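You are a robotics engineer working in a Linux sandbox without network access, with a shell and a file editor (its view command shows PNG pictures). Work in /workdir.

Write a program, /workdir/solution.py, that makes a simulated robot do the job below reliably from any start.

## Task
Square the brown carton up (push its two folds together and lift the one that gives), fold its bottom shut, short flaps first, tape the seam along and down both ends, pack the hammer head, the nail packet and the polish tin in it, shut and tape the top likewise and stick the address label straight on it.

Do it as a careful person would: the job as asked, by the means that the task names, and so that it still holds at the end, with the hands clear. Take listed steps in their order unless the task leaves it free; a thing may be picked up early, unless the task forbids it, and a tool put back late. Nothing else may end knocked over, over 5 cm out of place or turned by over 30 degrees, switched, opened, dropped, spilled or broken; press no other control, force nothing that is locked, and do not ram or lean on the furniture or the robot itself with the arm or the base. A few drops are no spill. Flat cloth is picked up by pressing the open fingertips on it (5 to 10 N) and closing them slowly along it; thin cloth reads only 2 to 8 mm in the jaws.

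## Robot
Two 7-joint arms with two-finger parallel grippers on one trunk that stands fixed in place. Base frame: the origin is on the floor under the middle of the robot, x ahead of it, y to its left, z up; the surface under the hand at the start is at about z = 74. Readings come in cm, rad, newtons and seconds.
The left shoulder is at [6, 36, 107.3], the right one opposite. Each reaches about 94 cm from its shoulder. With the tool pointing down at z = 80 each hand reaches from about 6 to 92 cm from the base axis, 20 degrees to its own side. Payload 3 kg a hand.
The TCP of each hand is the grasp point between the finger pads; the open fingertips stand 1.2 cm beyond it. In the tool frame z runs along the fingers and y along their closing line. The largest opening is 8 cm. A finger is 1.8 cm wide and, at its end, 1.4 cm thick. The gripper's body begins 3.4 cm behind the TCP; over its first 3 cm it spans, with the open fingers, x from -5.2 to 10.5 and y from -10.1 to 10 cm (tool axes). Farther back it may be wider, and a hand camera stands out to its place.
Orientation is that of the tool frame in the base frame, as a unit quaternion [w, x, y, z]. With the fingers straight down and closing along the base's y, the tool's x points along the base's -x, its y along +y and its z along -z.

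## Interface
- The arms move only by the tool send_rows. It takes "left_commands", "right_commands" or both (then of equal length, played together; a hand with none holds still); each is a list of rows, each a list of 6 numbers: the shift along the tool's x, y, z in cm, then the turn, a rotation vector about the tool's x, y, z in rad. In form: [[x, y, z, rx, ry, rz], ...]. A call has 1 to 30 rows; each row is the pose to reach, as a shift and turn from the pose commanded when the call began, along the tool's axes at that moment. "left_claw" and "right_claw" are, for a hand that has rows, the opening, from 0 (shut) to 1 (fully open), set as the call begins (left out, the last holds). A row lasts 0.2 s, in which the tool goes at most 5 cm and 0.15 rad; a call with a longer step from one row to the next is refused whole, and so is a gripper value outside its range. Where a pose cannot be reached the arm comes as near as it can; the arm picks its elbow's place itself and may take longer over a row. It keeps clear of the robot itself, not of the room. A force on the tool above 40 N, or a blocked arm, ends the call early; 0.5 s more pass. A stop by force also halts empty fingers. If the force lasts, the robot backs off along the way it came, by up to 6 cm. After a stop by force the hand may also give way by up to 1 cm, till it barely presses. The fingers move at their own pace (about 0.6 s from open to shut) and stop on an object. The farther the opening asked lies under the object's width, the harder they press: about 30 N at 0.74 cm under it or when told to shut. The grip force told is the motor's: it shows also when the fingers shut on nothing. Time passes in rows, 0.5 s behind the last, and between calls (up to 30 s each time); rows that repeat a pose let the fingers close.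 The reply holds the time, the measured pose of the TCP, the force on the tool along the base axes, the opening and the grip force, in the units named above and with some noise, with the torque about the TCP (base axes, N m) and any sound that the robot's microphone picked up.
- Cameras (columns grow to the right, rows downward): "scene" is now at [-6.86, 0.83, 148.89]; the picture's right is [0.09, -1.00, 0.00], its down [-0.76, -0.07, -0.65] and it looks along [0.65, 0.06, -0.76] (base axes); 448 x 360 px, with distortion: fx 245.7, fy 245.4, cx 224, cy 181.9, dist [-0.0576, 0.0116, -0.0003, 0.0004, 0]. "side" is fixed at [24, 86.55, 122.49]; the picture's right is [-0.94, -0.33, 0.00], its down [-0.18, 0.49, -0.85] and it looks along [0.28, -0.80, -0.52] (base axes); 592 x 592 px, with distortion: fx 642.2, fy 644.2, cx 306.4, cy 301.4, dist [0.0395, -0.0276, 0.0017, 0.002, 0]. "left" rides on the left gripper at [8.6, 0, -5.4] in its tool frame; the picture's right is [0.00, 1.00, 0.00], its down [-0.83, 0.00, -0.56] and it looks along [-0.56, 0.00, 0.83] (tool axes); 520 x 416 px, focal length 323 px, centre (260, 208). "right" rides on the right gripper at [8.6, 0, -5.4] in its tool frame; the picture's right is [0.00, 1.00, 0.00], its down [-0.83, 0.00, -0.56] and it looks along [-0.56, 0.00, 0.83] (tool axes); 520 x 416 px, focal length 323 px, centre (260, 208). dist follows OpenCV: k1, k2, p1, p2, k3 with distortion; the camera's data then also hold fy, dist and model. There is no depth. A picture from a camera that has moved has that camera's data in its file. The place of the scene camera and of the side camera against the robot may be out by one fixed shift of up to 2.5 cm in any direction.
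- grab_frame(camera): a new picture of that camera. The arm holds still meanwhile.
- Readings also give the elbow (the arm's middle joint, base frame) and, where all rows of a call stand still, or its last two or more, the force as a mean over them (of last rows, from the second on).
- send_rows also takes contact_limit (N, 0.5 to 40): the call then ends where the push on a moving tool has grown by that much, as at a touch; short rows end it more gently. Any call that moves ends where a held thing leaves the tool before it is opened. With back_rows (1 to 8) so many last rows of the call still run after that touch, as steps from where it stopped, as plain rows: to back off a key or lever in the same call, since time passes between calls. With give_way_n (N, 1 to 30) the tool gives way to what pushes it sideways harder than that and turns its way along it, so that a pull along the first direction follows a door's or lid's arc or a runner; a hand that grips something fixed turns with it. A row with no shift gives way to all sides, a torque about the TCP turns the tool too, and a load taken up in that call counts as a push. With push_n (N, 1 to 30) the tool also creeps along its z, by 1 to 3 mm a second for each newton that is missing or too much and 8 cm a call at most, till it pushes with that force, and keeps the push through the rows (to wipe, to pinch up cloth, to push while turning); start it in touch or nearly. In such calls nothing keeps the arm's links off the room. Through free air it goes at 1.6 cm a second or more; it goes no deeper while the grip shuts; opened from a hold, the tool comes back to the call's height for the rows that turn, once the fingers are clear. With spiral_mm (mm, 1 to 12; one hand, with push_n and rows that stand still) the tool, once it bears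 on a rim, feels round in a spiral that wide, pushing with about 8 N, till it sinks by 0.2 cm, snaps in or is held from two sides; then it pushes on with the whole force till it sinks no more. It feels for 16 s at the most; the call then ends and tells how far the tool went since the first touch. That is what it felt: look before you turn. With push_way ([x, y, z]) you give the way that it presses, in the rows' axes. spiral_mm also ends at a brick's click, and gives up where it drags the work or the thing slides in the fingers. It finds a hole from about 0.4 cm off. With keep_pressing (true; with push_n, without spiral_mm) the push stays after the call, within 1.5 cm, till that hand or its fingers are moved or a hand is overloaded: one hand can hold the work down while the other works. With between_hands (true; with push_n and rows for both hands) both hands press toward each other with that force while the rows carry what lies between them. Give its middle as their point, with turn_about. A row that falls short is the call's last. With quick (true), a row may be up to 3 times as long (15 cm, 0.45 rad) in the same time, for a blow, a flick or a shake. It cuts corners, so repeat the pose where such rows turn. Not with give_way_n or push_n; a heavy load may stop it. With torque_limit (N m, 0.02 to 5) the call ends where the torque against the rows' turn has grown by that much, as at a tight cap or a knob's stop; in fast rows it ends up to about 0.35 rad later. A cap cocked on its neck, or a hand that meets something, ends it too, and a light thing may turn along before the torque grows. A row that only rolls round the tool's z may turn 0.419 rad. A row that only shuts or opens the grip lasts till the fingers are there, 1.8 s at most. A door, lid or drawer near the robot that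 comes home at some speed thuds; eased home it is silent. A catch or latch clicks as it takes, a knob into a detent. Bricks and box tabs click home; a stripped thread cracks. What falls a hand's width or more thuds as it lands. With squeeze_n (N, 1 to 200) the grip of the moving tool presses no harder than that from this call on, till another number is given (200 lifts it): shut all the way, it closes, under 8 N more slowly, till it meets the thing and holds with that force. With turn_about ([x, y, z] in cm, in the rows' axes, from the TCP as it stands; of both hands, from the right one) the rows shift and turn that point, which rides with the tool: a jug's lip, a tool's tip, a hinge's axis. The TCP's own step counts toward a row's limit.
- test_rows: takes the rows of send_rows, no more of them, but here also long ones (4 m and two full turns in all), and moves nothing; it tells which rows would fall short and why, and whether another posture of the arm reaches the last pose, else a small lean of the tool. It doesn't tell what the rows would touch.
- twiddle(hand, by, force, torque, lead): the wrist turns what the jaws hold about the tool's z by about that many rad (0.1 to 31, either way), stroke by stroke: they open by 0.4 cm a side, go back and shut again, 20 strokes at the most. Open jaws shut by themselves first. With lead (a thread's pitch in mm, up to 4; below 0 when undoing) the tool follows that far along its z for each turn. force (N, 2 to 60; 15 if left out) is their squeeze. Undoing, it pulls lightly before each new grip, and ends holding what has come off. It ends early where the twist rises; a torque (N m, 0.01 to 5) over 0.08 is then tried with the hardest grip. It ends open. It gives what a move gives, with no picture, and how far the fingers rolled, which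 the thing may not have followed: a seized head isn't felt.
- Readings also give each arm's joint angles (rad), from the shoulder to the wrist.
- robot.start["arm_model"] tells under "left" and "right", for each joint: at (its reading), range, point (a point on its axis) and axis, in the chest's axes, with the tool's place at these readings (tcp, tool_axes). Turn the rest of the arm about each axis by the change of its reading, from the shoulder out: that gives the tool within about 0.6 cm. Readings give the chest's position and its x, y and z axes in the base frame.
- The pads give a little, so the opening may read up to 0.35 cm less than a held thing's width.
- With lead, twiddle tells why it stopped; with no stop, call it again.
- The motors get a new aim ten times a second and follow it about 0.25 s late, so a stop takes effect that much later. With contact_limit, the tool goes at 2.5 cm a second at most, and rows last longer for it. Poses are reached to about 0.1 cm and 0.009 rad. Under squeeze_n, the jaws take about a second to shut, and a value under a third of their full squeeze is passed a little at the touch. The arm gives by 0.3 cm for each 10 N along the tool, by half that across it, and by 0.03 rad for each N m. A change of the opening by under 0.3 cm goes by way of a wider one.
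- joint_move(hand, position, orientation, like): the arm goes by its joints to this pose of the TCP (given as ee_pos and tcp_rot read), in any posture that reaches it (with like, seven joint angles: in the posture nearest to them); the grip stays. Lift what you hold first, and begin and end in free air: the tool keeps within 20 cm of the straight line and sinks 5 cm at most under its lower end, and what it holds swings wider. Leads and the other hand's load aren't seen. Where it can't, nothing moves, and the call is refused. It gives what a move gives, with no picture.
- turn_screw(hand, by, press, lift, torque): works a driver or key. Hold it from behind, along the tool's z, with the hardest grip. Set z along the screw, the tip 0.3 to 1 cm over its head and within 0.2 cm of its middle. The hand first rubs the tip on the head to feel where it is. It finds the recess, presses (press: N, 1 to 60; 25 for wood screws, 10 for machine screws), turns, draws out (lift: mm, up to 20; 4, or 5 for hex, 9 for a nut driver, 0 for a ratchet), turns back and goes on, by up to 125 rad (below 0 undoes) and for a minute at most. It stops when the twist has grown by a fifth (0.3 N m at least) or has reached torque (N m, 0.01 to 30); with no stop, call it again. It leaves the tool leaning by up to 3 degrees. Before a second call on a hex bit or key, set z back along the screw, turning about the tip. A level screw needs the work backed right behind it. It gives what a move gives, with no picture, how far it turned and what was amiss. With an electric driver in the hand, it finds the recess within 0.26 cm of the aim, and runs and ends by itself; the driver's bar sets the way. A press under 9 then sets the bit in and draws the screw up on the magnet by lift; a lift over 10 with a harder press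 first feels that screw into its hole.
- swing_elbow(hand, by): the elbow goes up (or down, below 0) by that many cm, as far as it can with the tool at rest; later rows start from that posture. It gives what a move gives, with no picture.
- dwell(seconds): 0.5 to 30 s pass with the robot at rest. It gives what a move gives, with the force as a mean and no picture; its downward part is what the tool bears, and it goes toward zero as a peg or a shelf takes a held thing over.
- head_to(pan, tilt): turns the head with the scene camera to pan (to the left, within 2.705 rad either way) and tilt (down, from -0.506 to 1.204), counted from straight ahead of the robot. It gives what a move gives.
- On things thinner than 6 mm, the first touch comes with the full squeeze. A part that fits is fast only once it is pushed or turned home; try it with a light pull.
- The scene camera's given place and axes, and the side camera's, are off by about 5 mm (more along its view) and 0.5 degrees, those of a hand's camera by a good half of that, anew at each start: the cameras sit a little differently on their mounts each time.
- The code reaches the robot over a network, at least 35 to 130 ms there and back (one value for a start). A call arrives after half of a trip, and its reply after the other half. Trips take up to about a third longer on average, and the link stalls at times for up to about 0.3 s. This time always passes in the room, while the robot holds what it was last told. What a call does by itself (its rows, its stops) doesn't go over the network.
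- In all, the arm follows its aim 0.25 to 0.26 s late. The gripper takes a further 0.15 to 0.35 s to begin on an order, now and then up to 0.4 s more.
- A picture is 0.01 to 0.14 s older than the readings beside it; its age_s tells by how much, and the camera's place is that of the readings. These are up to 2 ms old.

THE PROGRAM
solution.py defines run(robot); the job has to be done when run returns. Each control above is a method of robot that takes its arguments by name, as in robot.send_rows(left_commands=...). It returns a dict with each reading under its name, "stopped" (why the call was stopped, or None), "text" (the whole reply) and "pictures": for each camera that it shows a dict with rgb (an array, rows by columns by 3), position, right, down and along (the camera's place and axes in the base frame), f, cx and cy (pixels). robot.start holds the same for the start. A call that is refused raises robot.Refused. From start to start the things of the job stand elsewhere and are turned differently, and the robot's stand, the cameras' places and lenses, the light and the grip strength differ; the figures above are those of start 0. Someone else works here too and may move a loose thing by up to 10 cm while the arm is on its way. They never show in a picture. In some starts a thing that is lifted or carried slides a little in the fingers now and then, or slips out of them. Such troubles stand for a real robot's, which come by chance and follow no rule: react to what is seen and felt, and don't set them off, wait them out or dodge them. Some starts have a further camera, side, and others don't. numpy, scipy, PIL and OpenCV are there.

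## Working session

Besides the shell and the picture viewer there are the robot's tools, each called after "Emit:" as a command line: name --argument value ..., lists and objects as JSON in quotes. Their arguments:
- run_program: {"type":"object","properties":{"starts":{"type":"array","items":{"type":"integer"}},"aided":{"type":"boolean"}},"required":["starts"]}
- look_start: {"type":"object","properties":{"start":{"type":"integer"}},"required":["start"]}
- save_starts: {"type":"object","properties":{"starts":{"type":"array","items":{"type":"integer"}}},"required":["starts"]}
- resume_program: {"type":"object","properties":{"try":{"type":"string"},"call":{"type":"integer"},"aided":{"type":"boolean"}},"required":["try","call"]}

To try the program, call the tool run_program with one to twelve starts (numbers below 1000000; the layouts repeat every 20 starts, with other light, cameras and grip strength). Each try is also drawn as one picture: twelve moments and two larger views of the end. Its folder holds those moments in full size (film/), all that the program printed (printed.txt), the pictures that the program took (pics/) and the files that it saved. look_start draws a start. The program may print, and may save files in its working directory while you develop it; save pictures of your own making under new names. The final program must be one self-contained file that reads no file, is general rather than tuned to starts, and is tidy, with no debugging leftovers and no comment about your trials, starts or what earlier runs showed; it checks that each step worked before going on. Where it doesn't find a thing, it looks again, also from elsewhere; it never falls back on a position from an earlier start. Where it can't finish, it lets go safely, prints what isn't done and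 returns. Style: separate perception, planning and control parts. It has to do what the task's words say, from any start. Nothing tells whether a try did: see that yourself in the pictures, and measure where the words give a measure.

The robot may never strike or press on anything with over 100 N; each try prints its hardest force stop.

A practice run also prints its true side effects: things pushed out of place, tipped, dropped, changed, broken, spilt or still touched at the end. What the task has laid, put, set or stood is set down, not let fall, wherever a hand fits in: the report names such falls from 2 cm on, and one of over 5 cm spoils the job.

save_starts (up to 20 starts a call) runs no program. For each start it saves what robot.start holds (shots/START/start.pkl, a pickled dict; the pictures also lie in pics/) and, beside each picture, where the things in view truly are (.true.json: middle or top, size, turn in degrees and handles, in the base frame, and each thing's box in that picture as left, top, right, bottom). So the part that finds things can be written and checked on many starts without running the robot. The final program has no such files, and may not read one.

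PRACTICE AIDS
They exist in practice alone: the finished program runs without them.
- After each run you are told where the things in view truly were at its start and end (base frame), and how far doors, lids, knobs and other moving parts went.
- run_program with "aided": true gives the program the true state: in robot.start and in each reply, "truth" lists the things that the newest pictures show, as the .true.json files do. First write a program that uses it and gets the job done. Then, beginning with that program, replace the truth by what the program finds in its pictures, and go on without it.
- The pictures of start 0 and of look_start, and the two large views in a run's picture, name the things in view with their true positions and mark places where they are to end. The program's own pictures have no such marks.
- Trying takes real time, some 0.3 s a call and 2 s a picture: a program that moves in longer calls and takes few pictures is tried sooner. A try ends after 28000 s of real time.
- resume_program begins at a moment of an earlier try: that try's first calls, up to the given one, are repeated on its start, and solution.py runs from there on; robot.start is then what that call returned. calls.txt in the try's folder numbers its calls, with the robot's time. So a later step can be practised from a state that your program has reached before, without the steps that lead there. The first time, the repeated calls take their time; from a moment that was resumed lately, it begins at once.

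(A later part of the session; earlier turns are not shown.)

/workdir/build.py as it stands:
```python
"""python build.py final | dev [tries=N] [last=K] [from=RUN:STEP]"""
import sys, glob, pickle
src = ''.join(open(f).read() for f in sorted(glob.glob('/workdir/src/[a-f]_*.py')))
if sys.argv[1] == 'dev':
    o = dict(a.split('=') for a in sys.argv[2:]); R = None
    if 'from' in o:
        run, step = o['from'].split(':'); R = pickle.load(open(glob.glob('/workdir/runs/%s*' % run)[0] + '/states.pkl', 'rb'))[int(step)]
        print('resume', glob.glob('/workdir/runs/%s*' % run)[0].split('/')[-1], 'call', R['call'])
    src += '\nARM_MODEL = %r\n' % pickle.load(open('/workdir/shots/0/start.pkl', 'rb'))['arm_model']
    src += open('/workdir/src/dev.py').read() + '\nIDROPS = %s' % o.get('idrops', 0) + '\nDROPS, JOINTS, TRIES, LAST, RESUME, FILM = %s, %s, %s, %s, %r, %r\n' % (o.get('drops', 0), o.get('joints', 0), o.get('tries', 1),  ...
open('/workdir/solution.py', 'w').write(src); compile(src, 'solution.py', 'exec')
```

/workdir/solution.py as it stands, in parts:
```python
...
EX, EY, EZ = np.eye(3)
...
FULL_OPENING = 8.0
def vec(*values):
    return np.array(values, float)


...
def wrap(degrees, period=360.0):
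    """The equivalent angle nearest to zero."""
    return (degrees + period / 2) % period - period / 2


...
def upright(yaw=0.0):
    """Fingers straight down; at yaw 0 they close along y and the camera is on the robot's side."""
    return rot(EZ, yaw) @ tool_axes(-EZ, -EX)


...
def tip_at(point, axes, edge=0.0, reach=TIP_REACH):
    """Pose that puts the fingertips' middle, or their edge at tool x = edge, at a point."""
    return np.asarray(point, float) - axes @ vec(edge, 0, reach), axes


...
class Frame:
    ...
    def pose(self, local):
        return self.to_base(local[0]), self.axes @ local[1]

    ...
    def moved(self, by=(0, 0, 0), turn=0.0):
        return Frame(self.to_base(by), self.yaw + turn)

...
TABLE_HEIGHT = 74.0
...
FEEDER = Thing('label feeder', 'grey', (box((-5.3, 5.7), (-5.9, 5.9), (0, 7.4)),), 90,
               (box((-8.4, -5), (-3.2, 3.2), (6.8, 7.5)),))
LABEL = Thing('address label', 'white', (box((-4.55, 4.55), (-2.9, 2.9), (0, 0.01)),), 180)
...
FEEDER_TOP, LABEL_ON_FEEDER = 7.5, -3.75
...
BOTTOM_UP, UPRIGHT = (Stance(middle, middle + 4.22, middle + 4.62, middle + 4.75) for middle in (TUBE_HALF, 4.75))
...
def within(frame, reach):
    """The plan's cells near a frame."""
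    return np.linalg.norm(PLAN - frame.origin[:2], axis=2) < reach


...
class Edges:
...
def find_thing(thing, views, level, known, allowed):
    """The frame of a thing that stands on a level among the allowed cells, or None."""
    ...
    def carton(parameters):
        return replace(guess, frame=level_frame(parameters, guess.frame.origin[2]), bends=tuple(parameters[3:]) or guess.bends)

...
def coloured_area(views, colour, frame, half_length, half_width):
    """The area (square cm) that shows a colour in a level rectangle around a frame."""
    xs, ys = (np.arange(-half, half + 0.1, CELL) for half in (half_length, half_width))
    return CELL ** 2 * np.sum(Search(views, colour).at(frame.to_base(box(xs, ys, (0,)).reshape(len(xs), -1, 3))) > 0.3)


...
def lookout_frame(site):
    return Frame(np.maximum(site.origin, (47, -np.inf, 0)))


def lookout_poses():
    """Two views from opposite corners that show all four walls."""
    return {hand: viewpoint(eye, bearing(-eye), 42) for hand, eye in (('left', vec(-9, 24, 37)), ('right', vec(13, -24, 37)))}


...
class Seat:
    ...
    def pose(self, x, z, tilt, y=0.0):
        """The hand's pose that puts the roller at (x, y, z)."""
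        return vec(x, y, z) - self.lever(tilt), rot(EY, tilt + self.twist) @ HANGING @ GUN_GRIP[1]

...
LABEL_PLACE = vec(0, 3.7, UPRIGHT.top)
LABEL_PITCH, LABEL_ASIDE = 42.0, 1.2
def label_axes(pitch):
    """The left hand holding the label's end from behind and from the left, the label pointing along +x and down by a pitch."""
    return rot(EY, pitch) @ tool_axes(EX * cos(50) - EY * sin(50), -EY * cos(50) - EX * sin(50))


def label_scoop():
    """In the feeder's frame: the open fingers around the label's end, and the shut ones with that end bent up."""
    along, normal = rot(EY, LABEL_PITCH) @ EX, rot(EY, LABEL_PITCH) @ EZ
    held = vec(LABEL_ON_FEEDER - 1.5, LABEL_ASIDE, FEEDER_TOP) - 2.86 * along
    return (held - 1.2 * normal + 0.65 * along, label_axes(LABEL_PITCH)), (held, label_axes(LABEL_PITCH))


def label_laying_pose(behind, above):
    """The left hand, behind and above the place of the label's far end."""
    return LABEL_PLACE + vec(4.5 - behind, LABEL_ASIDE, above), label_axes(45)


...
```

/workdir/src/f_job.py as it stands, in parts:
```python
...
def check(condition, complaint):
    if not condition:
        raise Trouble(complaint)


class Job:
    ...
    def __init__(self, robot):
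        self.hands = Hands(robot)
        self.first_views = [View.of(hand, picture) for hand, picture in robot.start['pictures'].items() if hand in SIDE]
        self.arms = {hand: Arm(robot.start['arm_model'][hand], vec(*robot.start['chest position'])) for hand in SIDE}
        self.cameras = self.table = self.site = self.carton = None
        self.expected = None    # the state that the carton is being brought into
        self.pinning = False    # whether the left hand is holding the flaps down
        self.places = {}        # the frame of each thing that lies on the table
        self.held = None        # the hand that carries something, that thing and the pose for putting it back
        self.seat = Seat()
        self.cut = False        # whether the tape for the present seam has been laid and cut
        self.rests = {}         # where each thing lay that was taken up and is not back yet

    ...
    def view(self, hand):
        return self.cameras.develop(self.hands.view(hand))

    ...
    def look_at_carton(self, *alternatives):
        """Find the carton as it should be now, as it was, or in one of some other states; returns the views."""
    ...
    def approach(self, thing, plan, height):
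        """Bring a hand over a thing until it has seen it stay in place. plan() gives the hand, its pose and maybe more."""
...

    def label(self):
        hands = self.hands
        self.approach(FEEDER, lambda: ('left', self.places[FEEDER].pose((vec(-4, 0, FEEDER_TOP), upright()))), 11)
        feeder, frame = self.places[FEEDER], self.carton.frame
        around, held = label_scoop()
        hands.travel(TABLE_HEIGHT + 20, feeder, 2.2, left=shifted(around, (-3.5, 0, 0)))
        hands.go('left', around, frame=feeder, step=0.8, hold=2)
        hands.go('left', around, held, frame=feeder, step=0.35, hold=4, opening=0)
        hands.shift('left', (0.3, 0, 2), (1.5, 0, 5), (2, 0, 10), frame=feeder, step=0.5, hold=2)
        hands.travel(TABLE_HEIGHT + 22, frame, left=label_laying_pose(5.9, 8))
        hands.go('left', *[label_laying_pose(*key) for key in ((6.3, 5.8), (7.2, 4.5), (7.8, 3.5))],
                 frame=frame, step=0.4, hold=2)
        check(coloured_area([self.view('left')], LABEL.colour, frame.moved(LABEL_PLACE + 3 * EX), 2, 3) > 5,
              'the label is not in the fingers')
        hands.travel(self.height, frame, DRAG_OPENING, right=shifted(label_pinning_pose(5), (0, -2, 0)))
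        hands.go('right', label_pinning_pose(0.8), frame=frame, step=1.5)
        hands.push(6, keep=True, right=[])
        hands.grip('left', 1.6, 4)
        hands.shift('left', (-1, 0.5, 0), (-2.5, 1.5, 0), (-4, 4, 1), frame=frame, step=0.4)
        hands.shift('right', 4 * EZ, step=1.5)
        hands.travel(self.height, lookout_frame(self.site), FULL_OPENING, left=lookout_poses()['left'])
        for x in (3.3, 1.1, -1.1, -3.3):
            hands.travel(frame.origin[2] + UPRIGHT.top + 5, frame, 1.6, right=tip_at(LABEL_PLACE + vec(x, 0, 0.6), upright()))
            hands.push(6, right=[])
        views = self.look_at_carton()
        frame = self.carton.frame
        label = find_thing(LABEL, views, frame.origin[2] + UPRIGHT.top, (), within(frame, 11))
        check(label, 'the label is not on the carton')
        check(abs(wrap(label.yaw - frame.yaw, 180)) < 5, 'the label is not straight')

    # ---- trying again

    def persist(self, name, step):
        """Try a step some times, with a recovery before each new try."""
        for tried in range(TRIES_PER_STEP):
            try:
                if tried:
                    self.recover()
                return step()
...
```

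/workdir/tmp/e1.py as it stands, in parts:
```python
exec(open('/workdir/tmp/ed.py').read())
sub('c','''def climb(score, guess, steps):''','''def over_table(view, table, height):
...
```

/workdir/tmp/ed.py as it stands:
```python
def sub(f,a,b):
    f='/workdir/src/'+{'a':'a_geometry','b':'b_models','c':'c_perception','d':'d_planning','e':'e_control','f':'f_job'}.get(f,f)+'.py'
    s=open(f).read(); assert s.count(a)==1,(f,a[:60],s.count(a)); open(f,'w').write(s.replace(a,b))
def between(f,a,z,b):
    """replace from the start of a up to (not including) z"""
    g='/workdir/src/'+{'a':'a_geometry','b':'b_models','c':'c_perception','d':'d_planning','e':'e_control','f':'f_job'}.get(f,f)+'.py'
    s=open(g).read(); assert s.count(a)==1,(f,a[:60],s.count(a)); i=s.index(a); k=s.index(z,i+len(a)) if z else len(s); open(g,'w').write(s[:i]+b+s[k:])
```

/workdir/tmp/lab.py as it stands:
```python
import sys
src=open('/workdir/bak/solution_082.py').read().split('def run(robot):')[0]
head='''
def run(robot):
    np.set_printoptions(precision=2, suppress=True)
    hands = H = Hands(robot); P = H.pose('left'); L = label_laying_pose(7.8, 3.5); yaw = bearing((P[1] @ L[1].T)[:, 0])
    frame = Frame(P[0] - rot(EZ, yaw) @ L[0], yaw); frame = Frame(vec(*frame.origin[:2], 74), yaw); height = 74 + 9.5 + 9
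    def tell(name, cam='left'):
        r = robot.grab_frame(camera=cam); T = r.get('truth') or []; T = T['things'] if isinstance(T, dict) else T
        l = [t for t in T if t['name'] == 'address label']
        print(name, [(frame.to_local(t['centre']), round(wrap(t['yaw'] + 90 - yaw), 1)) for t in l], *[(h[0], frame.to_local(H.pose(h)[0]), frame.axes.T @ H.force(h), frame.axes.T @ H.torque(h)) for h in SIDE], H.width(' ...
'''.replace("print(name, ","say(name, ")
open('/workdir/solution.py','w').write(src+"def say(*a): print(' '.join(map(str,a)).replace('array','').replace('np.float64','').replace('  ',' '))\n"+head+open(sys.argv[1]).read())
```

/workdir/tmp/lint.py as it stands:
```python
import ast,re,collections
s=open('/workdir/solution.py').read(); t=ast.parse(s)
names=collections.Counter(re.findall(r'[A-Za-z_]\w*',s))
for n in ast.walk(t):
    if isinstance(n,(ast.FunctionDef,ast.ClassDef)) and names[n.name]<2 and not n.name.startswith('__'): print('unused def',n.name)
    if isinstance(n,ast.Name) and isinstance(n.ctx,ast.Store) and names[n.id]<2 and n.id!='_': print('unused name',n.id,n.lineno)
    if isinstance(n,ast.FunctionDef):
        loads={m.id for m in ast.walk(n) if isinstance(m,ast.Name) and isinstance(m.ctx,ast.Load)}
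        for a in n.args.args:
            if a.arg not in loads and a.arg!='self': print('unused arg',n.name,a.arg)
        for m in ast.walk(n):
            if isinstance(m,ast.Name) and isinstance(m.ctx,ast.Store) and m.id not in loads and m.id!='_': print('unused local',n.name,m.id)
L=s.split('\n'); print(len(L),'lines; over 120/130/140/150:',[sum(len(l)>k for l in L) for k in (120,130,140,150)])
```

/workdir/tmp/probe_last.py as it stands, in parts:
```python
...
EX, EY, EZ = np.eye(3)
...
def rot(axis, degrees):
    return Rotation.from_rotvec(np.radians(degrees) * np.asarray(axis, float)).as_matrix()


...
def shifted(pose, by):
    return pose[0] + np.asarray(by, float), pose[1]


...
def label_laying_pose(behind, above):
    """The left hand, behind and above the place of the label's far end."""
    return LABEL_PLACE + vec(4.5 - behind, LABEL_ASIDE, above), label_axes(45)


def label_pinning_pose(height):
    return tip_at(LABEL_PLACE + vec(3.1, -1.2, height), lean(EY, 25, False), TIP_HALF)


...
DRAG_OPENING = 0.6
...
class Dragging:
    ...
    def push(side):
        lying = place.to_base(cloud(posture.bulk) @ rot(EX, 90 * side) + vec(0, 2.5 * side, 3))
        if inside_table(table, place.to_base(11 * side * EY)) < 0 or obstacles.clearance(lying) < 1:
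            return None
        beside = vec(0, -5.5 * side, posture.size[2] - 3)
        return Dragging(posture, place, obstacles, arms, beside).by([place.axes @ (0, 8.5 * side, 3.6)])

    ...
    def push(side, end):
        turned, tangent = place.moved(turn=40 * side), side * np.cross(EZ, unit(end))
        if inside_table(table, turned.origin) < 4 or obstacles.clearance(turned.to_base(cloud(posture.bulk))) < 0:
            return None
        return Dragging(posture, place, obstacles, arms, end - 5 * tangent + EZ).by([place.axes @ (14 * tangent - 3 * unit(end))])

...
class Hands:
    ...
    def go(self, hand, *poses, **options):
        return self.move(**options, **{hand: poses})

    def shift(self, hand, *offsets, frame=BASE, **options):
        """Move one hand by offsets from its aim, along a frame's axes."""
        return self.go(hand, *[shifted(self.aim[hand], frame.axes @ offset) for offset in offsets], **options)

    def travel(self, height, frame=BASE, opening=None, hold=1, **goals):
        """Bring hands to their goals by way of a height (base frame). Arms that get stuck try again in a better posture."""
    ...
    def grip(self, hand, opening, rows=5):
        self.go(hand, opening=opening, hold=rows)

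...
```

Emit:
resume_program --try "082_start252" --call 386 --aided true

```text
start 252: the program ran to its end; ended at 1075 s after 16 calls; force stops 0; side effects: order label is still touched; picture: runs/088_start252/film.png
truly, at the start (base frame, cm): brown carton middle [38.1, 10.9, 74.2], turned -68.0 degrees; hammer head middle [29.8, 37.6, 75.5], turned -22.0 degrees; brown carton inside top [34.5, 9.4, 81.3], turned -68.0 degrees; nail packet middle [40.5, 38.9, 75.4], turned -82.0 degrees; polish tin middle [42.2, -39.0, 75.6], turned -160.0 degrees; address label middle [47.5, 32.0, 81.5], turned -87.0 degrees; leaflet middle [75.1, -0.9, 87.3], turned -90.0 degrees; label feeder middle [51.3, 32.2, 77.7], turned -87.0 degrees; brown carton back top flap middle [50.9, 1.0, 75.1], turned to 0.0 degrees (shut 90.0, open 0.0); brown carton back wall middle [43.4, -2.1, 75.1], turned to 178.0 degrees (shut 90.0, open 0.0); red tape gun middle [47.4, -21.6, 76.9], turned 10.0 degrees; brown carton back bottom flap middle [35.8, -5.1, 75.1], turned to 0.0 degrees (shut 90.0, open 0.0); brown carton front top flap middle [45.7, 13.9, 74.2], turned to 0.0 degrees (shut 90.0, open 0.0); brown carton left top flap middle [44.2, 16.6, 74.8], turned to 0.0 degrees (shut 90.0, open 0.0); brown carton left wall middle [37.0, 13.7, 74.8], turned to 2.0 degrees (shut 90.0, open 0.0); brown carton front bottom flap middle [30.6, 7.9, 74.2], turned to 0.0 degrees (shut 90.0, open 0.0)
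truly, at the end (base frame, cm): brown carton middle [46.2, 2.8, 78.7], turned -167.0 degrees; address label middle [43.5, 13.4, 83.7], turned -77.0 degrees; brown carton back top flap middle [43.1, 13.2, 83.3], turned to 90.3 degrees (shut 90.0, open 0.0); brown carton left top flap middle [50.7, 11.1, 82.9], turned to 90.0 degrees (shut 90.0, open 0.0); brown carton front top flap middle [45.4, 6.3, 83.3], turned to 90.2 degrees (shut 90.0, open 0.0); brown carton back wall middle [42.3, 16.7, 78.7], turned to 92.6 degrees (shut 90.0, open 0.0); brown carton right top flap middle [37.8, 8.4, 82.9], turned to 90.0 degrees (shut 90.0, open 0.0); brown carton left wall middle [54.2, 12.1, 78.7], turned to 87.4 degrees (shut 90.0, open 0.0); brown carton back bottom flap middle [43.1, 13.2, 74.2], turned to 90.0 degrees (shut 90.0, open 0.0); brown carton right wall middle [34.3, 7.5, 78.7], turned to 87.4 degrees (shut 90.0, open 0.0); brown carton right bottom flap middle [37.8, 8.4, 74.5], turned to 89.7 degrees (shut 90.0, open 0.0); label feeder middle [51.3, 32.2, 77.7], turned -87.0 degrees; leaflet middle [75.1, -0.9, 87.3], turned -90.0 degrees; red tape gun middle [49.7, -21.6, 76.9], turned 24.0 degrees
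truly, parts that move: brown carton back top flap turns from 90 (shut) to 0 (open) degrees: 0 at the start, 0 to 90.3 on the way, 90.3 at the end; brown carton back wall turns from 90 (shut) to 0 (open) degrees: 178 at the start, 92.6 to 178 on the way, 92.6 at the end; brown carton back bottom flap turns from 90 (shut) to 0 (open) degrees: 0 at the start, 0 to 90 on the way, 90 at the end; brown carton front top flap turns from 90 (shut) to 0 (open) degrees: 0 at the start, 0 to 90.2 on the way, 90.2 at the end; brown carton left top flap turns from 90 (shut) to 0 (open) degrees: 0 at the start, 0 to 90 on the way, 90 at the end; brown carton left wall turns from 90 (shut) to 0 (open) degrees: 2 at the start, 2 to 87.4 on the way, 87.4 at the end; brown carton front bottom flap turns from 90 (shut) to 0 (open) degrees: 0 at the start, 0 to 0 on the way, 0 at the end; brown carton right top flap turns from 90 (shut) to 0 (open) degrees: 90 at the start, 89.9 to 90 on the way, 90 at the end
now [(([ 0.53, 3.72, 11.2 ]), (-1.1))] ('l', ([-3.3 , 4.9 , 13.05]), ([ 0.4, -0.5, -0.4]), ([0.09, 0.01, 0.04])) ('r', ([ 2.86, 3.01, 11.12]), ([-1.3 , -0.73, 4.7 ]), ([-0.03, 0.09, -0.01])) 0.03
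waited [(([ 0.53, 3.72, 11.2 ]), (-0.1))] ('l', ([-3.3 , 4.9 , 13.05]), ([ 0.21, 0.46, -1.2 ]), ([ 0.11, -0.01, 0.02])) ('r', ([ 2.88, 3.01, 11.08]), ([-1.07, 0.25, 5.2 ]), ([ 0.01, 0.08, -0.04])) 0.03
{'name': 'address label', 'centre': [44.0, 13.5, 85.2], 'size': [5.8, 9.0, 0.0], 'yaw': -77.0, 'tilt': 28, 'foot_top_z': [83.4, 87.0]}
opened a bit [(([ 0.83, 3.66, 11. ]), (-0.1))] ('l', ([-3.31, 4.9 , 13.06]), ([-0.76, -1.06, -0.1 ]), ([ 0.03, -0.04, 0.03])) ('r', ([ 2.92, 2.95, 11. ]), ([-2.01, -0.25, 6.2 ]), ([-0.06, 0.06, -0.02])) 0.45
opened [(([ 0.53, 3.72, 10.8 ]), (-0.1))] ('l', ([-3.32, 4.89, 13.06]), ([-0.24, -0.15, -0.3 ]), ([0. , 0.02, 0. ])) ('r', ([ 2.92, 2.96, 11. ]), ([-2.52, -0.24, 7.1 ]), ([-0.03, 0.1 , 0.03])) 1.56
withdrawn [(([0.02, 3.74, 9.7 ]), (-0.1))] ('l', ([-7.14, 8.43, 13.86]), ([ 0.22, -1.28, -0.2 ]), ([-0.02, -0.03, 0.03])) ('r', ([ 2.93, 2.96, 11. ]), ([-1.42, -0.8 , 6.6 ]), ([-0. , 0.07, -0.03])) 1.56
twisted [(([0.02, 3.74, 9.7 ]), (-0.1))] ('l', ([-7.15, 8.44, 13.86]), ([0.68, 1.18, 1.2 ]), ([ 0.01, -0.02, 0.01])) ('r', ([ 2.83, 3.05, 11.01]), ([0.6 , 3.04, 5.6 ]), ([ 0.04, 0.05, -0.04])) 1.56
```

```bash
cd /workdir && cat > tmp/l3.txt <<'E'
    p = label_laying_pose(7.8, 3.5)
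    hands.go('left', (p[0], rot(EX, 1.5) @ p[1]), frame=frame, hold=2)
    hands.travel(height, frame, DRAG_OPENING, right=shifted(label_pinning_pose(5), (0, -2, 0)))
    hands.go('right', label_pinning_pose(0.8), frame=frame, step=1.5)
    hands.push(9, keep=True, hold=10, right=[]); tell('pinned')
    hands.grip('left', 0.45, 8); tell('eased')
    hands.grip('left', 1.6, 4)
    hands.shift('left', (-1, 0.5, 0), (-2.5, 1.5, 0), (-4, 4, 1), frame=frame, step=0.4); tell('withdrawn')
E
python tmp/lab.py tmp/l3.txt
```

```text
(no output)
```

Emit:
resume_program --try "082_start252" --call 382 --aided true

```text
start 252: the program ran to its end; ended at 1068 s after 10 calls; force stops 0; side effects: order label is still touched; picture: runs/089_start252/film.png
truly, at the start (base frame, cm): brown carton middle [38.1, 10.9, 74.2], turned -68.0 degrees; hammer head middle [29.8, 37.6, 75.5], turned -22.0 degrees; brown carton inside top [34.5, 9.4, 81.3], turned -68.0 degrees; nail packet middle [40.5, 38.9, 75.4], turned -82.0 degrees; polish tin middle [42.2, -39.0, 75.6], turned -160.0 degrees; address label middle [47.5, 32.0, 81.5], turned -87.0 degrees; leaflet middle [75.1, -0.9, 87.3], turned -90.0 degrees; label feeder middle [51.3, 32.2, 77.7], turned -87.0 degrees; brown carton back top flap middle [50.9, 1.0, 75.1], turned to 0.0 degrees (shut 90.0, open 0.0); brown carton back wall middle [43.4, -2.1, 75.1], turned to 178.0 degrees (shut 90.0, open 0.0); red tape gun middle [47.4, -21.6, 76.9], turned 10.0 degrees; brown carton back bottom flap middle [35.8, -5.1, 75.1], turned to 0.0 degrees (shut 90.0, open 0.0); brown carton front top flap middle [45.7, 13.9, 74.2], turned to 0.0 degrees (shut 90.0, open 0.0); brown carton left top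 flap middle [44.2, 16.6, 74.8], turned to 0.0 degrees (shut 90.0, open 0.0); brown carton left wall middle [37.0, 13.7, 74.8], turned to 2.0 degrees (shut 90.0, open 0.0); brown carton front bottom flap middle [30.6, 7.9, 74.2], turned to 0.0 degrees (shut 90.0, open 0.0)
truly, at the end (base frame, cm): brown carton middle [46.2, 2.8, 78.7], turned -167.0 degrees; address label middle [43.4, 13.5, 83.7], turned -78.0 degrees; brown carton back top flap middle [43.1, 13.2, 83.3], turned to 90.3 degrees (shut 90.0, open 0.0); brown carton left top flap middle [50.7, 11.1, 82.9], turned to 90.0 degrees (shut 90.0, open 0.0); brown carton front top flap middle [45.3, 6.3, 83.3], turned to 90.2 degrees (shut 90.0, open 0.0); brown carton back wall middle [42.3, 16.7, 78.7], turned to 92.6 degrees (shut 90.0, open 0.0); brown carton left wall middle [54.2, 12.1, 78.7], turned to 87.4 degrees (shut 90.0, open 0.0); brown carton right top flap middle [37.8, 8.4, 82.9], turned to 90.0 degrees (shut 90.0, open 0.0); brown carton back bottom flap middle [43.1, 13.2, 74.2], turned to 90.0 degrees (shut 90.0, open 0.0); brown carton right wall middle [34.3, 7.5, 78.7], turned to 87.4 degrees (shut 90.0, open 0.0); brown carton right bottom flap middle [37.8, 8.4, 74.5], turned to 89.7 degrees (shut 90.0, open 0.0); label feeder middle [51.3, 32.2, 77.7], turned -87.0 degrees; leaflet middle [75.1, -0.9, 87.3], turned -90.0 degrees; red tape gun middle [49.7, -21.6, 76.9], turned 24.0 degrees
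truly, parts that move: brown carton back top flap turns from 90 (shut) to 0 (open) degrees: 0 at the start, 0 to 90.3 on the way, 90.3 at the end; brown carton back wall turns from 90 (shut) to 0 (open) degrees: 178 at the start, 92.6 to 178 on the way, 92.6 at the end; brown carton back bottom flap turns from 90 (shut) to 0 (open) degrees: 0 at the start, 0 to 90 on the way, 90 at the end; brown carton front top flap turns from 90 (shut) to 0 (open) degrees: 0 at the start, 0 to 90.2 on the way, 90.2 at the end; brown carton left top flap turns from 90 (shut) to 0 (open) degrees: 0 at the start, 0 to 90 on the way, 90 at the end; brown carton left wall turns from 90 (shut) to 0 (open) degrees: 2 at the start, 2 to 87.4 on the way, 87.4 at the end; brown carton front bottom flap turns from 90 (shut) to 0 (open) degrees: 0 at the start, 0 to 0 on the way, 0 at the end; brown carton right top flap turns from 90 (shut) to 0 (open) degrees: 90 at the start, 89.9 to 90 on the way, 90 at the end
pinned [(([ 0.55, 3.82, 11.2 ]), (-1.0))] ('l', ([-3.38, 4.96, 12.97]), ([-0.27, 0.16, -1.3 ]), ([ 0.05, -0.03, 0.01])) ('r', ([ 3.06, 2.7 , 10.99]), ([-2.84, -1.19, 9.1 ]), ([-0.05, 0.14, 0.04])) 0.03
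eased [(([ 0.46, 3.84, 11.2 ]), (-1.0))] ('l', ([-3.38, 4.95, 12.98]), ([ 0.43, 0.52, -1. ]), ([-0.01, 0.01, -0.01])) ('r', ([ 3.07, 2.71, 10.99]), ([-2.38, -0.07, 8.5 ]), ([-0.04, 0.12, -0.05])) 0.49
withdrawn [(([-0.05, 3.85, 9.7 ]), (-1.0))] ('l', ([-7.43, 8.85, 13.89]), ([-0.13, 0.34, 0. ]), ([-0.01, -0.03, 0.03])) ('r', ([ 3.08, 2.72, 10.98]), ([-1.21, -2.59, 9. ]), ([0. , 0.1, 0. ])) 1.57
```

Emit:
resume_program --try "082_start247" --call 359 --aided true

```text
start 247: the program ran to its end; ended at 999 s after 10 calls; force stops 0; side effects: order label is still touched; picture: runs/090_start247/film.png
truly, at the start (base frame, cm): brown carton middle [44.4, 1.1, 74.2], turned -115.0 degrees; hammer head middle [45.6, 39.6, 75.5], turned 4.0 degrees; brown carton inside top [40.8, 2.8, 81.3], turned -115.0 degrees; nail packet middle [41.4, 25.5, 75.4], turned -142.0 degrees; polish tin middle [39.0, -41.7, 75.6], turned 47.0 degrees; address label middle [57.1, 26.5, 81.5], turned -110.0 degrees; label feeder middle [60.6, 25.2, 77.7], turned -110.0 degrees; red tape gun middle [52.4, -26.6, 76.9], turned 10.0 degrees; brown carton back top flap middle [45.8, -15.0, 75.1], turned to 0.0 degrees (shut 90.0, open 0.0); brown carton front top flap middle [51.8, -2.3, 74.2], turned to 0.0 degrees (shut 90.0, open 0.0); brown carton left top flap middle [52.7, 0.6, 74.8], turned to 0.0 degrees (shut 90.0, open 0.0); brown carton back wall middle [38.5, -11.6, 75.1], turned to 178.0 degrees (shut 90.0, open 0.0); brown carton left wall middle [45.7, 3.8, 74.8], turned to 2.0 degrees (shut 90.0, open 0.0); leaflet middle [81.4, 9.6, 87.3], turned -89.0 degrees; brown carton back bottom flap middle [31.1, -8.1, 75.1], turned to 0.0 degrees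 (shut 90.0, open 0.0); brown carton left bottom flap middle [38.7, 7.1, 74.8], turned to 0.0 degrees (shut 90.0, open 0.0)
truly, at the end (base frame, cm): brown carton middle [53.6, -5.7, 78.7], turned -179.0 degrees; hammer head middle [55.3, 4.0, 76.1], turned 1.0 degrees; brown carton inside top [53.5, 1.5, 74.8], turned -179.0 degrees; nail packet middle [56.7, -0.3, 76.1], turned 1.0 degrees; polish tin middle [49.1, 0.4, 76.3], turned 43.0 degrees; address label middle [53.2, 5.2, 83.7], turned -89.0 degrees; brown carton back top flap middle [52.8, 5.1, 83.3], turned to 90.3 degrees (shut 90.0, open 0.0); brown carton left top flap middle [59.8, 1.4, 82.9], turned to 90.0 degrees (shut 90.0, open 0.0); brown carton front top flap middle [53.5, -2.1, 83.3], turned to 90.2 degrees (shut 90.0, open 0.0); brown carton back wall middle [52.8, 8.6, 78.7], turned to 92.5 degrees (shut 90.0, open 0.0); brown carton left wall middle [63.4, 1.7, 78.7], turned to 87.5 degrees (shut 90.0, open 0.0); brown carton right top flap middle [46.6, 1.5, 82.9], turned to 90.0 degrees (shut 90.0, open 0.0); brown carton left bottom flap middle [59.8, 1.4, 74.5], turned to 89.7 degrees (shut 90.0, open 0.0); brown carton back bottom flap middle [52.8, 5.1, 74.2], turned to 90.0 degrees (shut 90.0, open 0.0); brown carton front bottom flap middle [53.5, -2.1, 74.2], turned to 90.0 degrees (shut 90.0, open 0.0); brown carton right wall middle [43.0, 1.3, 78.7], turned to 87.5 degrees (shut 90.0, open 0.0)
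truly, parts that move: brown carton back top flap turns from 90 (shut) to 0 (open) degrees: 0 at the start, -156.7 to 90.3 on the way, 90.3 at the end; brown carton front top flap turns from 90 (shut) to 0 (open) degrees: 0 at the start, -158.7 to 90.6 on the way, 90.2 at the end; brown carton left top flap turns from 90 (shut) to 0 (open) degrees: 0 at the start, 0 to 136.3 on the way, 90 at the end; brown carton back wall turns from 90 (shut) to 0 (open) degrees: 178 at the start, 45 to 178 on the way, 92.5 at the end; brown carton left wall turns from 90 (shut) to 0 (open) degrees: 2 at the start, 2 to 135 on the way, 87.5 at the end; brown carton back bottom flap turns from 90 (shut) to 0 (open) degrees: 0 at the start, -0.2 to 90.5 on the way, 90 at the end; brown carton left bottom flap turns from 90 (shut) to 0 (open) degrees: 0 at the start, 0 to 155.6 on the way, 89.7 at the end; brown carton right bottom flap turns from 90 (shut) to 0 (open) degrees: -0 at the start, -0 to 156.7 on the way, 89.7 at the end
pinned [(([ 0.6 , 3.67, 11.3 ]), (0.0))] ('l', ([-3.29, 4.89, 13.01]), ([ 0.91, 0.78, -1.3 ]), ([-0.02, -0.04, 0.01])) ('r', ([ 3.14, 2.81, 11. ]), ([-1.72, -0.87, 6.9 ]), ([-0.05, 0.06, -0.01])) 0.05
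eased [(([ 0.5 , 3.67, 11.2 ]), (0.0))] ('l', ([-3.29, 4.88, 13.02]), ([ 0.48, -1.01, 0.1 ]), ([-0.03, 0.04, 0. ])) ('r', ([ 3.15, 2.82, 10.99]), ([-1.32, -1.38, 9.5 ]), ([-0.06, 0.05, -0.05])) 0.48
withdrawn [(([-0. , 3.68, 9.7 ]), (0.0))] ('l', ([-7.29, 8.87, 14. ]), ([ 0.12, 1. , -0.4 ]), ([0. , 0. , 0.01])) ('r', ([ 3.16, 2.83, 10.99]), ([-1.73, -1.97, 9.5 ]), ([-0.05, 0.03, 0. ])) 1.57
```

```bash
cd /workdir && python - <<'E'
exec(open('/workdir/tmp/ed.py').read())
sub('d','''    """The left hand, behind and above the place of the label's far end."""
    return LABEL_PLACE + vec(4.5 - behind, LABEL_ASIDE, above), label_axes(45)''','''    """The left hand, behind and above the place of the label's far end, and rolled as the lid sags toward its seam."""
    return LABEL_PLACE + vec(4.5 - behind, LABEL_ASIDE, above), rot(EX, 1.5) @ label_axes(45)''')
between('f','    def label(self):','    # ---- trying again','''    def take_label(self):
        hands = self.hands
        self.approach(FEEDER, lambda: ('left', self.places[FEEDER].pose((vec(-4, 0, FEEDER_TOP), upright()))), 11)
        feeder, (around, held) = self.places[FEEDER], label_scoop()
        hands.travel(TABLE_HEIGHT + 20, feeder, 2.2, left=shifted(around, (-3.5, 0, 0)))
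        hands.go('left', around, frame=feeder, step=0.8, hold=2)
        hands.go('left', around, held, frame=feeder, step=0.35, hold=4, opening=0)
        hands.shift('left', (0.3, 0, 2), (1.5, 0, 5), (2, 0, 10), frame=feeder, step=0.5, hold=2)

    def lay_label(self):
        """Stick the label's far end down. The fingers ease off before they open, or their hold on the glue would turn it."""
        hands, frame = self.hands, self.carton.frame
        hands.travel(TABLE_HEIGHT + 22, frame, left=label_laying_pose(5.9, 8))
        hands.go('left', *[label_laying_pose(*key) for key in ((6.3, 5.8), (7.2, 4.5), (7.8, 3.5))],
                 frame=frame, step=0.4, hold=2)
        check(coloured_area([self.view('left')], LABEL.colour, frame.moved(LABEL_PLACE + 3 * EX), 2, 3) > 5,
              'the label is not in the fingers')
        hands.travel(self.height, frame, DRAG_OPENING, right=shifted(label_pinning_pose(5), (0, -2, 0)))
        hands.go('right', label_pinning_pose(0.8), frame=frame, step=1.5)
        hands.push(9, keep=True, hold=10, right=[])
        hands.grip('left', 0.45, 8)
        hands.grip('left', 1.6, 4)
        hands.shift('left', (-1, 0.5, 0), (-2.5, 1.5, 0), (-4, 4, 1), frame=frame, step=0.4)
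        hands.shift('right', 4 * EZ, step=1.5)

    def smooth_label(self):
        hands, frame = self.hands, self.carton.frame
        hands.travel(self.height, lookout_frame(self.site), FULL_OPENING, left=lookout_poses()['left'])
        for x in (3.3, 1.1, -1.1, -3.3):
            hands.travel(frame.origin[2] + UPRIGHT.top + 5, frame, 1.6, right=tip_at(LABEL_PLACE + vec(x, 0, 0.6), upright()))
            hands.push(6, right=[])

    def label(self):
        if not self.labelled:
            self.take_label()
            self.lay_label()
            self.labelled = True
        self.smooth_label()
        views = self.look_at_carton()
        frame = self.carton.frame
        label = find_thing(LABEL, views, frame.origin[2] + UPRIGHT.top, (), within(frame, 11))
        check(label, 'the label is not on the carton')
        check(abs(wrap(label.yaw - frame.yaw, 180)) < 5, 'the label is not straight')

''')
sub('f','''        self.rests = {} ''','''        self.labelled = False   # whether the label has been laid on the carton
        self.rests = {} ''')
E
python build.py final; python tmp/lint.py; diff solution.py bak/solution_082.py | head -100; sed -n 275,483p src/f_job.py
```

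```text
2303 lines; over 120/130/140/150: [96, 0, 0, 0]
1041,1042c1041,1042
<     """The left hand, behind and above the place of the label's far end, and rolled as the lid sags toward its seam."""
<     return LABEL_PLACE + vec(4.5 - behind, LABEL_ASIDE, above), rot(EX, 1.5) @ label_axes(45)
---
>     """The left hand, behind and above the place of the label's far end."""
>     return LABEL_PLACE + vec(4.5 - behind, LABEL_ASIDE, above), label_axes(45)
1540d1539
<         self.labelled = False   # whether the label has been laid on the carton
2202c2201
<     def take_label(self):
---
>     def label(self):
2205c2204,2205
<         feeder, (around, held) = self.places[FEEDER], label_scoop()
---
>         feeder, frame = self.places[FEEDER], self.carton.frame
>         around, held = label_scoop()
2210,2213d2209
< 
<     def lay_label(self):
<         """Stick the label's far end down. The fingers ease off before they open, or their hold on the glue would turn it."""
<         hands, frame = self.hands, self.carton.frame
2221,2222c2217
<         hands.push(9, keep=True, hold=10, right=[])
<         hands.grip('left', 0.45, 8)
---
>         hands.push(6, keep=True, right=[])
2226,2228d2220
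< 
<     def smooth_label(self):
<         hands, frame = self.hands, self.carton.frame
2233,2239d2224
< 
<     def label(self):
<         if not self.labelled:
<             self.take_label()
<             self.lay_label()
<             self.labelled = True
<         self.smooth_label()
            goal = flat if in_place else Frame(self.site.origin, flat.yaw + np.clip(turn, -100, 100))
            way, swept = plan_slide(flat, goal, self.parts(FLAT, *ITEMS), self.parts(FLAT, LEAFLET, FEEDER, GUN), self.table)
            self.clear_away((*ITEMS, GUN), np.vstack([swept, self.site.to_base(work.low_space)]), [])
            if self.find_again(FLAT, self.look_out()).gap(flat) > 1.2:
                continue
            if in_place:
                return
            self.slide(self.places[FLAT], way)
            self.find_again(FLAT, self.look_out())
        raise Trouble('the flat carton did not follow the fingers')

    def slide(self, flat, way):
        hands = self.hands
        hands.travel(self.height, flat, 2.5, **sliding_poses(way[-1].yaw - flat.yaw, 2.2))
        hands.push(8, left=[], right=[])
        for first in range(0, len(way), 20):
            grip, part = {hand: flat.local_pose(hands.aim[hand]) for hand in SIDE}, way[first:first + 20]
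            hands.push(8, step=2.0, swing=0.1, hold=2, **together(*[held_at(frame, grip) for frame in part]))
            flat = self.places[FLAT] = part[-1]

    def break_open(self, flat):
        """Push the flat carton's folds together and lift the right one, which gives."""
        hands = self.hands
        hands.travel(self.height, flat, 4.8, **fold_grip(1.1, 0.8))
        hands.move(flat, step=0.4, **together(fold_grip(1.1), fold_grip(0.5)))
        hands.move(flat, step=0.15, hold=3, **together(fold_grip(-0.3)))
        check(2 < hands.load('left', 'right') < 24, 'the folds are not between the fingers')
        slack = (10 - hands.load('left', 'right')) * FOLD_GIVE
        hands.move(flat, step=0.15, **together(fold_grip(-0.3 - slack)))
        hands.shift('right', 1.2 * EZ, step=0.3)
        hands.move(flat, step=0.1, hold=5, **together(opening_poses(*OPENING[0, :-1], 1.22 + slack)))
        hands.move(flat, step=0.15, **together(opening_poses(*OPENING[0])))
        self.expected = Carton(flat, (30,))
        hands.move(flat, hold=3, **opening_way(OPENING[:4]))
        check(1.5 < hands.load('left', 'right') < 15, 'the fold did not give')

    def square_up(self):
        """Open the carton and bend its walls past square, since they spring back."""
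        hands = self.hands
        if self.carton:
            middle = self.site.to_local(self.carton.frame.origin)[1]
            flat, keys = self.carton.frame.moved(-middle * EY), reopening_keys(self.carton.bends[0], middle)
            hands.travel(self.height, flat, 4.8, **opening_poses(*keys[0, :-1], -1.5))
            hands.move(flat, step=0.3, **together(opening_poses(*keys[0])))
        else:
            self.lay_out()
            flat, keys = self.places[FLAT], OPENING[3:]
            self.break_open(flat)
            del self.places[FLAT]
        self.expected = Carton(flat.moved(LYING_PLACE), (84,))
        hands.move(flat, hold=3, **opening_way(keys))
        hands.wait(25)
        hands.move(flat, hold=3, **opening_way(EASING))
        hands.move(step=0.6, **{hand: [shifted(hands.aim[hand], flat.axes @ by)]
                                for hand, by in (('left', (0, 5, 3)), ('right', (0, -6, 0)))})
        self.look_at_carton()
        check(72 < self.carton.bends[0] < 105, 'the carton is not square')

    def turn_over(self, grip, middle, result, end, heights, opening):
        """Squeeze the carton at the height of its middle, turn it as grip says at some heights, and set it down at an end."""
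        hands, squeeze = self.hands, -0.5
        start, end = self.carton.frame.moved(middle * EZ), end.moved(result.stance.middle * EZ)
        hands.travel(self.height, start, opening, **grip(0, 1.8))
        hands.move(start, step=0.3, hold=3, **together(grip(0, squeeze)))
        check(6 < hands.load('left', 'right') < 25, 'the carton is not between the hands')
        self.expected, frames = result, [start.toward(end, share) for share in np.linspace(0, 1, len(heights))]
        hands.move(step=1.5, swing=0.1, hold=2, **together(*[
            held_at(Frame(vec(*frame.origin[:2], TABLE_HEIGHT + height), frame.yaw), grip(share, squeeze))
            for frame, share, height in zip(frames, np.linspace(0, 1, len(heights)), heights)]))
        hands.move(end.moved(EZ), step=1.5, **together(grip(1, squeeze)))
        hands.move(end, step=0.4, hold=2, **together(grip(1, squeeze)))
        hands.move(end, step=0.6, **together(grip(1, 1.0), held_at(Frame(5 * EZ), grip(1, 2.5))))
        self.look_at_carton()

    def stand_up(self):
        if self.carton.stance is None:
            shares, end = np.linspace(0, 1, 10), self.site.moved(STANDING_PLACE)
            self.turn_over(standing_grip, FLANK, Carton(end.moved(turn=-90), OPEN, BOTTOM_UP), end,
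                           FLANK + 1 + 4.3 * shares + 3 * sin(180 * shares), 4.4)
        check(self.carton.stance is BOTTOM_UP, 'the carton does not stand')

    def overturn(self):
        self.look_at_carton()
        if self.carton.stance is BOTTOM_UP:
            self.turn_over(overturning_grip, BOTTOM_UP.middle, Carton(self.site, OPEN, UPRIGHT), self.site.moved(0.1 * EZ),
                           17.5 - 2.5 * np.linspace(0, 1, 21) ** 3, FULL_OPENING)
        check(self.carton.stance is UPRIGHT, 'the carton is not upright')

    # ---- folding

    def sweep(self, poses, *keys, **options):
        """Move through poses(angle, reach) for some (angle, reach) keys."""
        return self.hands.move(self.carton.frame, step=1.0, hold=2, **options, **together(*[poses(*key) for key in keys]))

    def fold_short_flaps(self):
        """Bend the short flaps far past level and hold them, so that they stay level when let go."""
        def poses(angle, reach):
            return short_flap_poses(self.carton.stance, angle, reach)

        self.expected = replace(self.carton, bends=self.carton.bends[:2] + (88,))
        self.hands.travel(self.height, self.carton.frame, FULL_OPENING, **poses(-15, 5.5))
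        self.sweep(poses, (0, 5), (30, 4.5), (60, 4), (90, 3.3), (110, 3.2), (128, 3.2))
        for angle in range(136, 169, 8):
            self.sweep(poses, (angle, 3.2))
            if self.hands.load('left', 'right') > 12:
                break
        self.hands.wait(15)
        self.sweep(poses, (110, 3), (70, 3), (30, 5))
        self.hands.move(**{hand: [shifted(self.hands.aim[hand], by) for by in ((0, 0, 5), (0, 10 * side, 8))]
                           for hand, side in SIDE.items()})
        self.look_at_carton()
        check(self.carton.bends[2] > 65, 'the short flaps did not stay folded')

    def spin(self):
        """Turn the carton on the table by one of its long flaps."""
        work = seam_work()
        self.choose_site(work, (-5, 0, 5, 10, 15), ITEMS)
        hands, start, end = self.hands, self.carton.frame, self.site.moved(*FOLDING_DRIFT)
        footprint = cloud([box((-END, END), (-FLANK, FLANK), (1,))])
        swept = [start.toward(end, share).to_base(footprint) for share in np.linspace(0, 1, 9)]
        if self.clear_away(ITEMS, np.vstack([*swept, end.to_base(work.low_space)]), Carton(end, SPREAD, UPRIGHT).bulk):
            self.look_at_carton()
            start = self.carton.frame
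        self.make_way('left', start.pose(flap_pinch(10)))
        hands.travel(self.height, start, 4, left=flap_pinch(10))
        check(not hands.touch('left', flap_pinch(5.1), 4, start), 'the fingers met the flap')
        hands.grip('left', 0)
        check(0.1 < hands.width('left') < 1, 'the flap is not in the fingers')
        self.expected = replace(self.carton, frame=end)
        hands.go('left', *[start.toward(end, share).pose(flap_pinch(5.1)) for share in np.linspace(0, 1, 9)], swing=0.08, hold=2)
        hands.grip('left', 3.2, 4)
        self.look_at_carton()
        check(abs(self.carton.frame.yaw - end.yaw) < 10 and self.carton.frame.gap(end) < 3,
              'the carton did not turn with its flap')

    def splay(self):
        """Bend the long flaps outward until they stay level, so that a hand can reach deep into the carton."""
        self.expected = replace(self.carton, bends=SPREAD)
        self.hands.travel(self.height, self.carton.frame, 4, **splaying_poses(10, 9))
        self.sweep(splaying_poses, (10, 6), (-10, 5.5), (-30, 5), *[(angle, 4.2) for angle in range(-50, -156, -15)])
        self.hands.wait(10)
        self.sweep(splaying_poses, *[(angle, 4.5) for angle in range(-140, -49, 15)], (-40, 9))
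        self.look_at_carton()
        check(max(self.carton.bends[:2]) < -70, 'the long flaps did not stay spread')

    def fold_long_flaps(self, *which):
        """Raise the long flaps on the sides of some hands if they are spread, fold them and hold them down."""
        def raising(*key):
            return {hand: raising_poses(*key)[hand] for hand in which}

        def folding(*key):
            return {hand: long_flap_poses(self.carton.stance, *key)[hand] for hand in which}

        bends = dict(zip(SIDE, self.carton.bends))
        self.expected = replace(self.carton, bends=(*{**bends, **dict.fromkeys(which, AJAR[0])}.values(), AJAR[2]))
        start = min(bends[hand] for hand in which)
        if start < -50:
            self.hands.travel(self.height, self.carton.frame, 4, **raising(SPREAD[0], 8))
            self.sweep(raising, *[(angle, np.interp(angle, (-75, -40), (6.4, 5.5))) for angle in np.linspace(SPREAD[0], 8, 9)])
            self.hands.wait(5)
            self.sweep(raising, (-15, 5.5), (-35, 5.5), (-45, 8.5))
        start = np.clip(start, -20, 0) - 22
        self.hands.travel(self.height, self.carton.frame, 1.0, **folding(start, 9))
        self.sweep(folding, (start, 5.5))
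        jammed = self.sweep(folding, (-10, 5.5), (15, 5), (30, 5), (45, 5), (60, 5), (75, 4.6), limits={'contact_limit': 16})
        check(not jammed, 'the long flaps catch on the short ones')
        self.sweep(folding, (85, 4.2), (93, 4))
        self.hands.wait(10)
        self.carton, self.expected = self.expected, None

    def shut_long_flaps(self):
        """Fold both long flaps, and end with the left hand pressing on both, astride the seam."""
        hands, frame, stance = self.hands, self.carton.frame, self.carton.stance

        def straddle(*key):
            return {'left': straddling_pose(stance, *key)}

        if self.carton.bends[0] < -50:
            # The contents keep the short flaps from being creased enough to stay level, so one hand holds them down.
            hands.travel(self.height, frame, FULL_OPENING, left=holding_pose(3))
            hands.go('left', holding_pose(-0.7), frame=frame, step=0.8)
            self.fold_long_flaps('right')
            hands.push(12, keep=True, right=[])
            hands.shift('left', (0, 1, 3), (0, 9, 10), frame=frame)
            self.fold_long_flaps('left')
        else:
            self.fold_long_flaps('left', 'right')
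            hands.push(12, keep=True, right=[])
        hands.go('left', *[long_flap_poses(stance, *key)['left'] for key in ((60, 5), (30, 5), (0, 6), (-10, 8))],
                 frame=frame, step=1.0)
        hands.travel(frame.origin[2] + stance.top + 10, frame, STRADDLE_OPENING, **straddle(-10, 8))
        self.sweep(straddle, (-5, 6), (20, 5.2), (40, 5), (60, 4.5), (75, 4.2), (88, 3.8))
        self.pin()
        check(abs(frame.to_local(hands.pose('left')[0])[2] - straddle(90, 3.8)['left'][0][2]) < 0.7,
              'the long flaps do not lie flat')
        hands.shift('right', (1, -1, 3), (3, -8, 8), frame=frame)
        self.carton = replace(self.carton, bends=SHUT)

    def pin(self):
        self.hands.push(17, keep=True, left=[])
        self.pinning = True

    # ---- taping

    def roller(self):
        """The (x, z, tilt) at which the right hand means the gun's roller to be, in the carton's frame."""
        return self.seat.roller(self.carton.frame.local_pose(self.hands.aim['right']))

    def roll(self, *keys, force=None, **options):
```

```bash
cd /workdir && cp solution.py bak/solution_091.py && cp -r src bak/src_091 && df -h /workdir | tail -1
```

```text
/dev/vda        252G  2.4G   79G   3% /
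```

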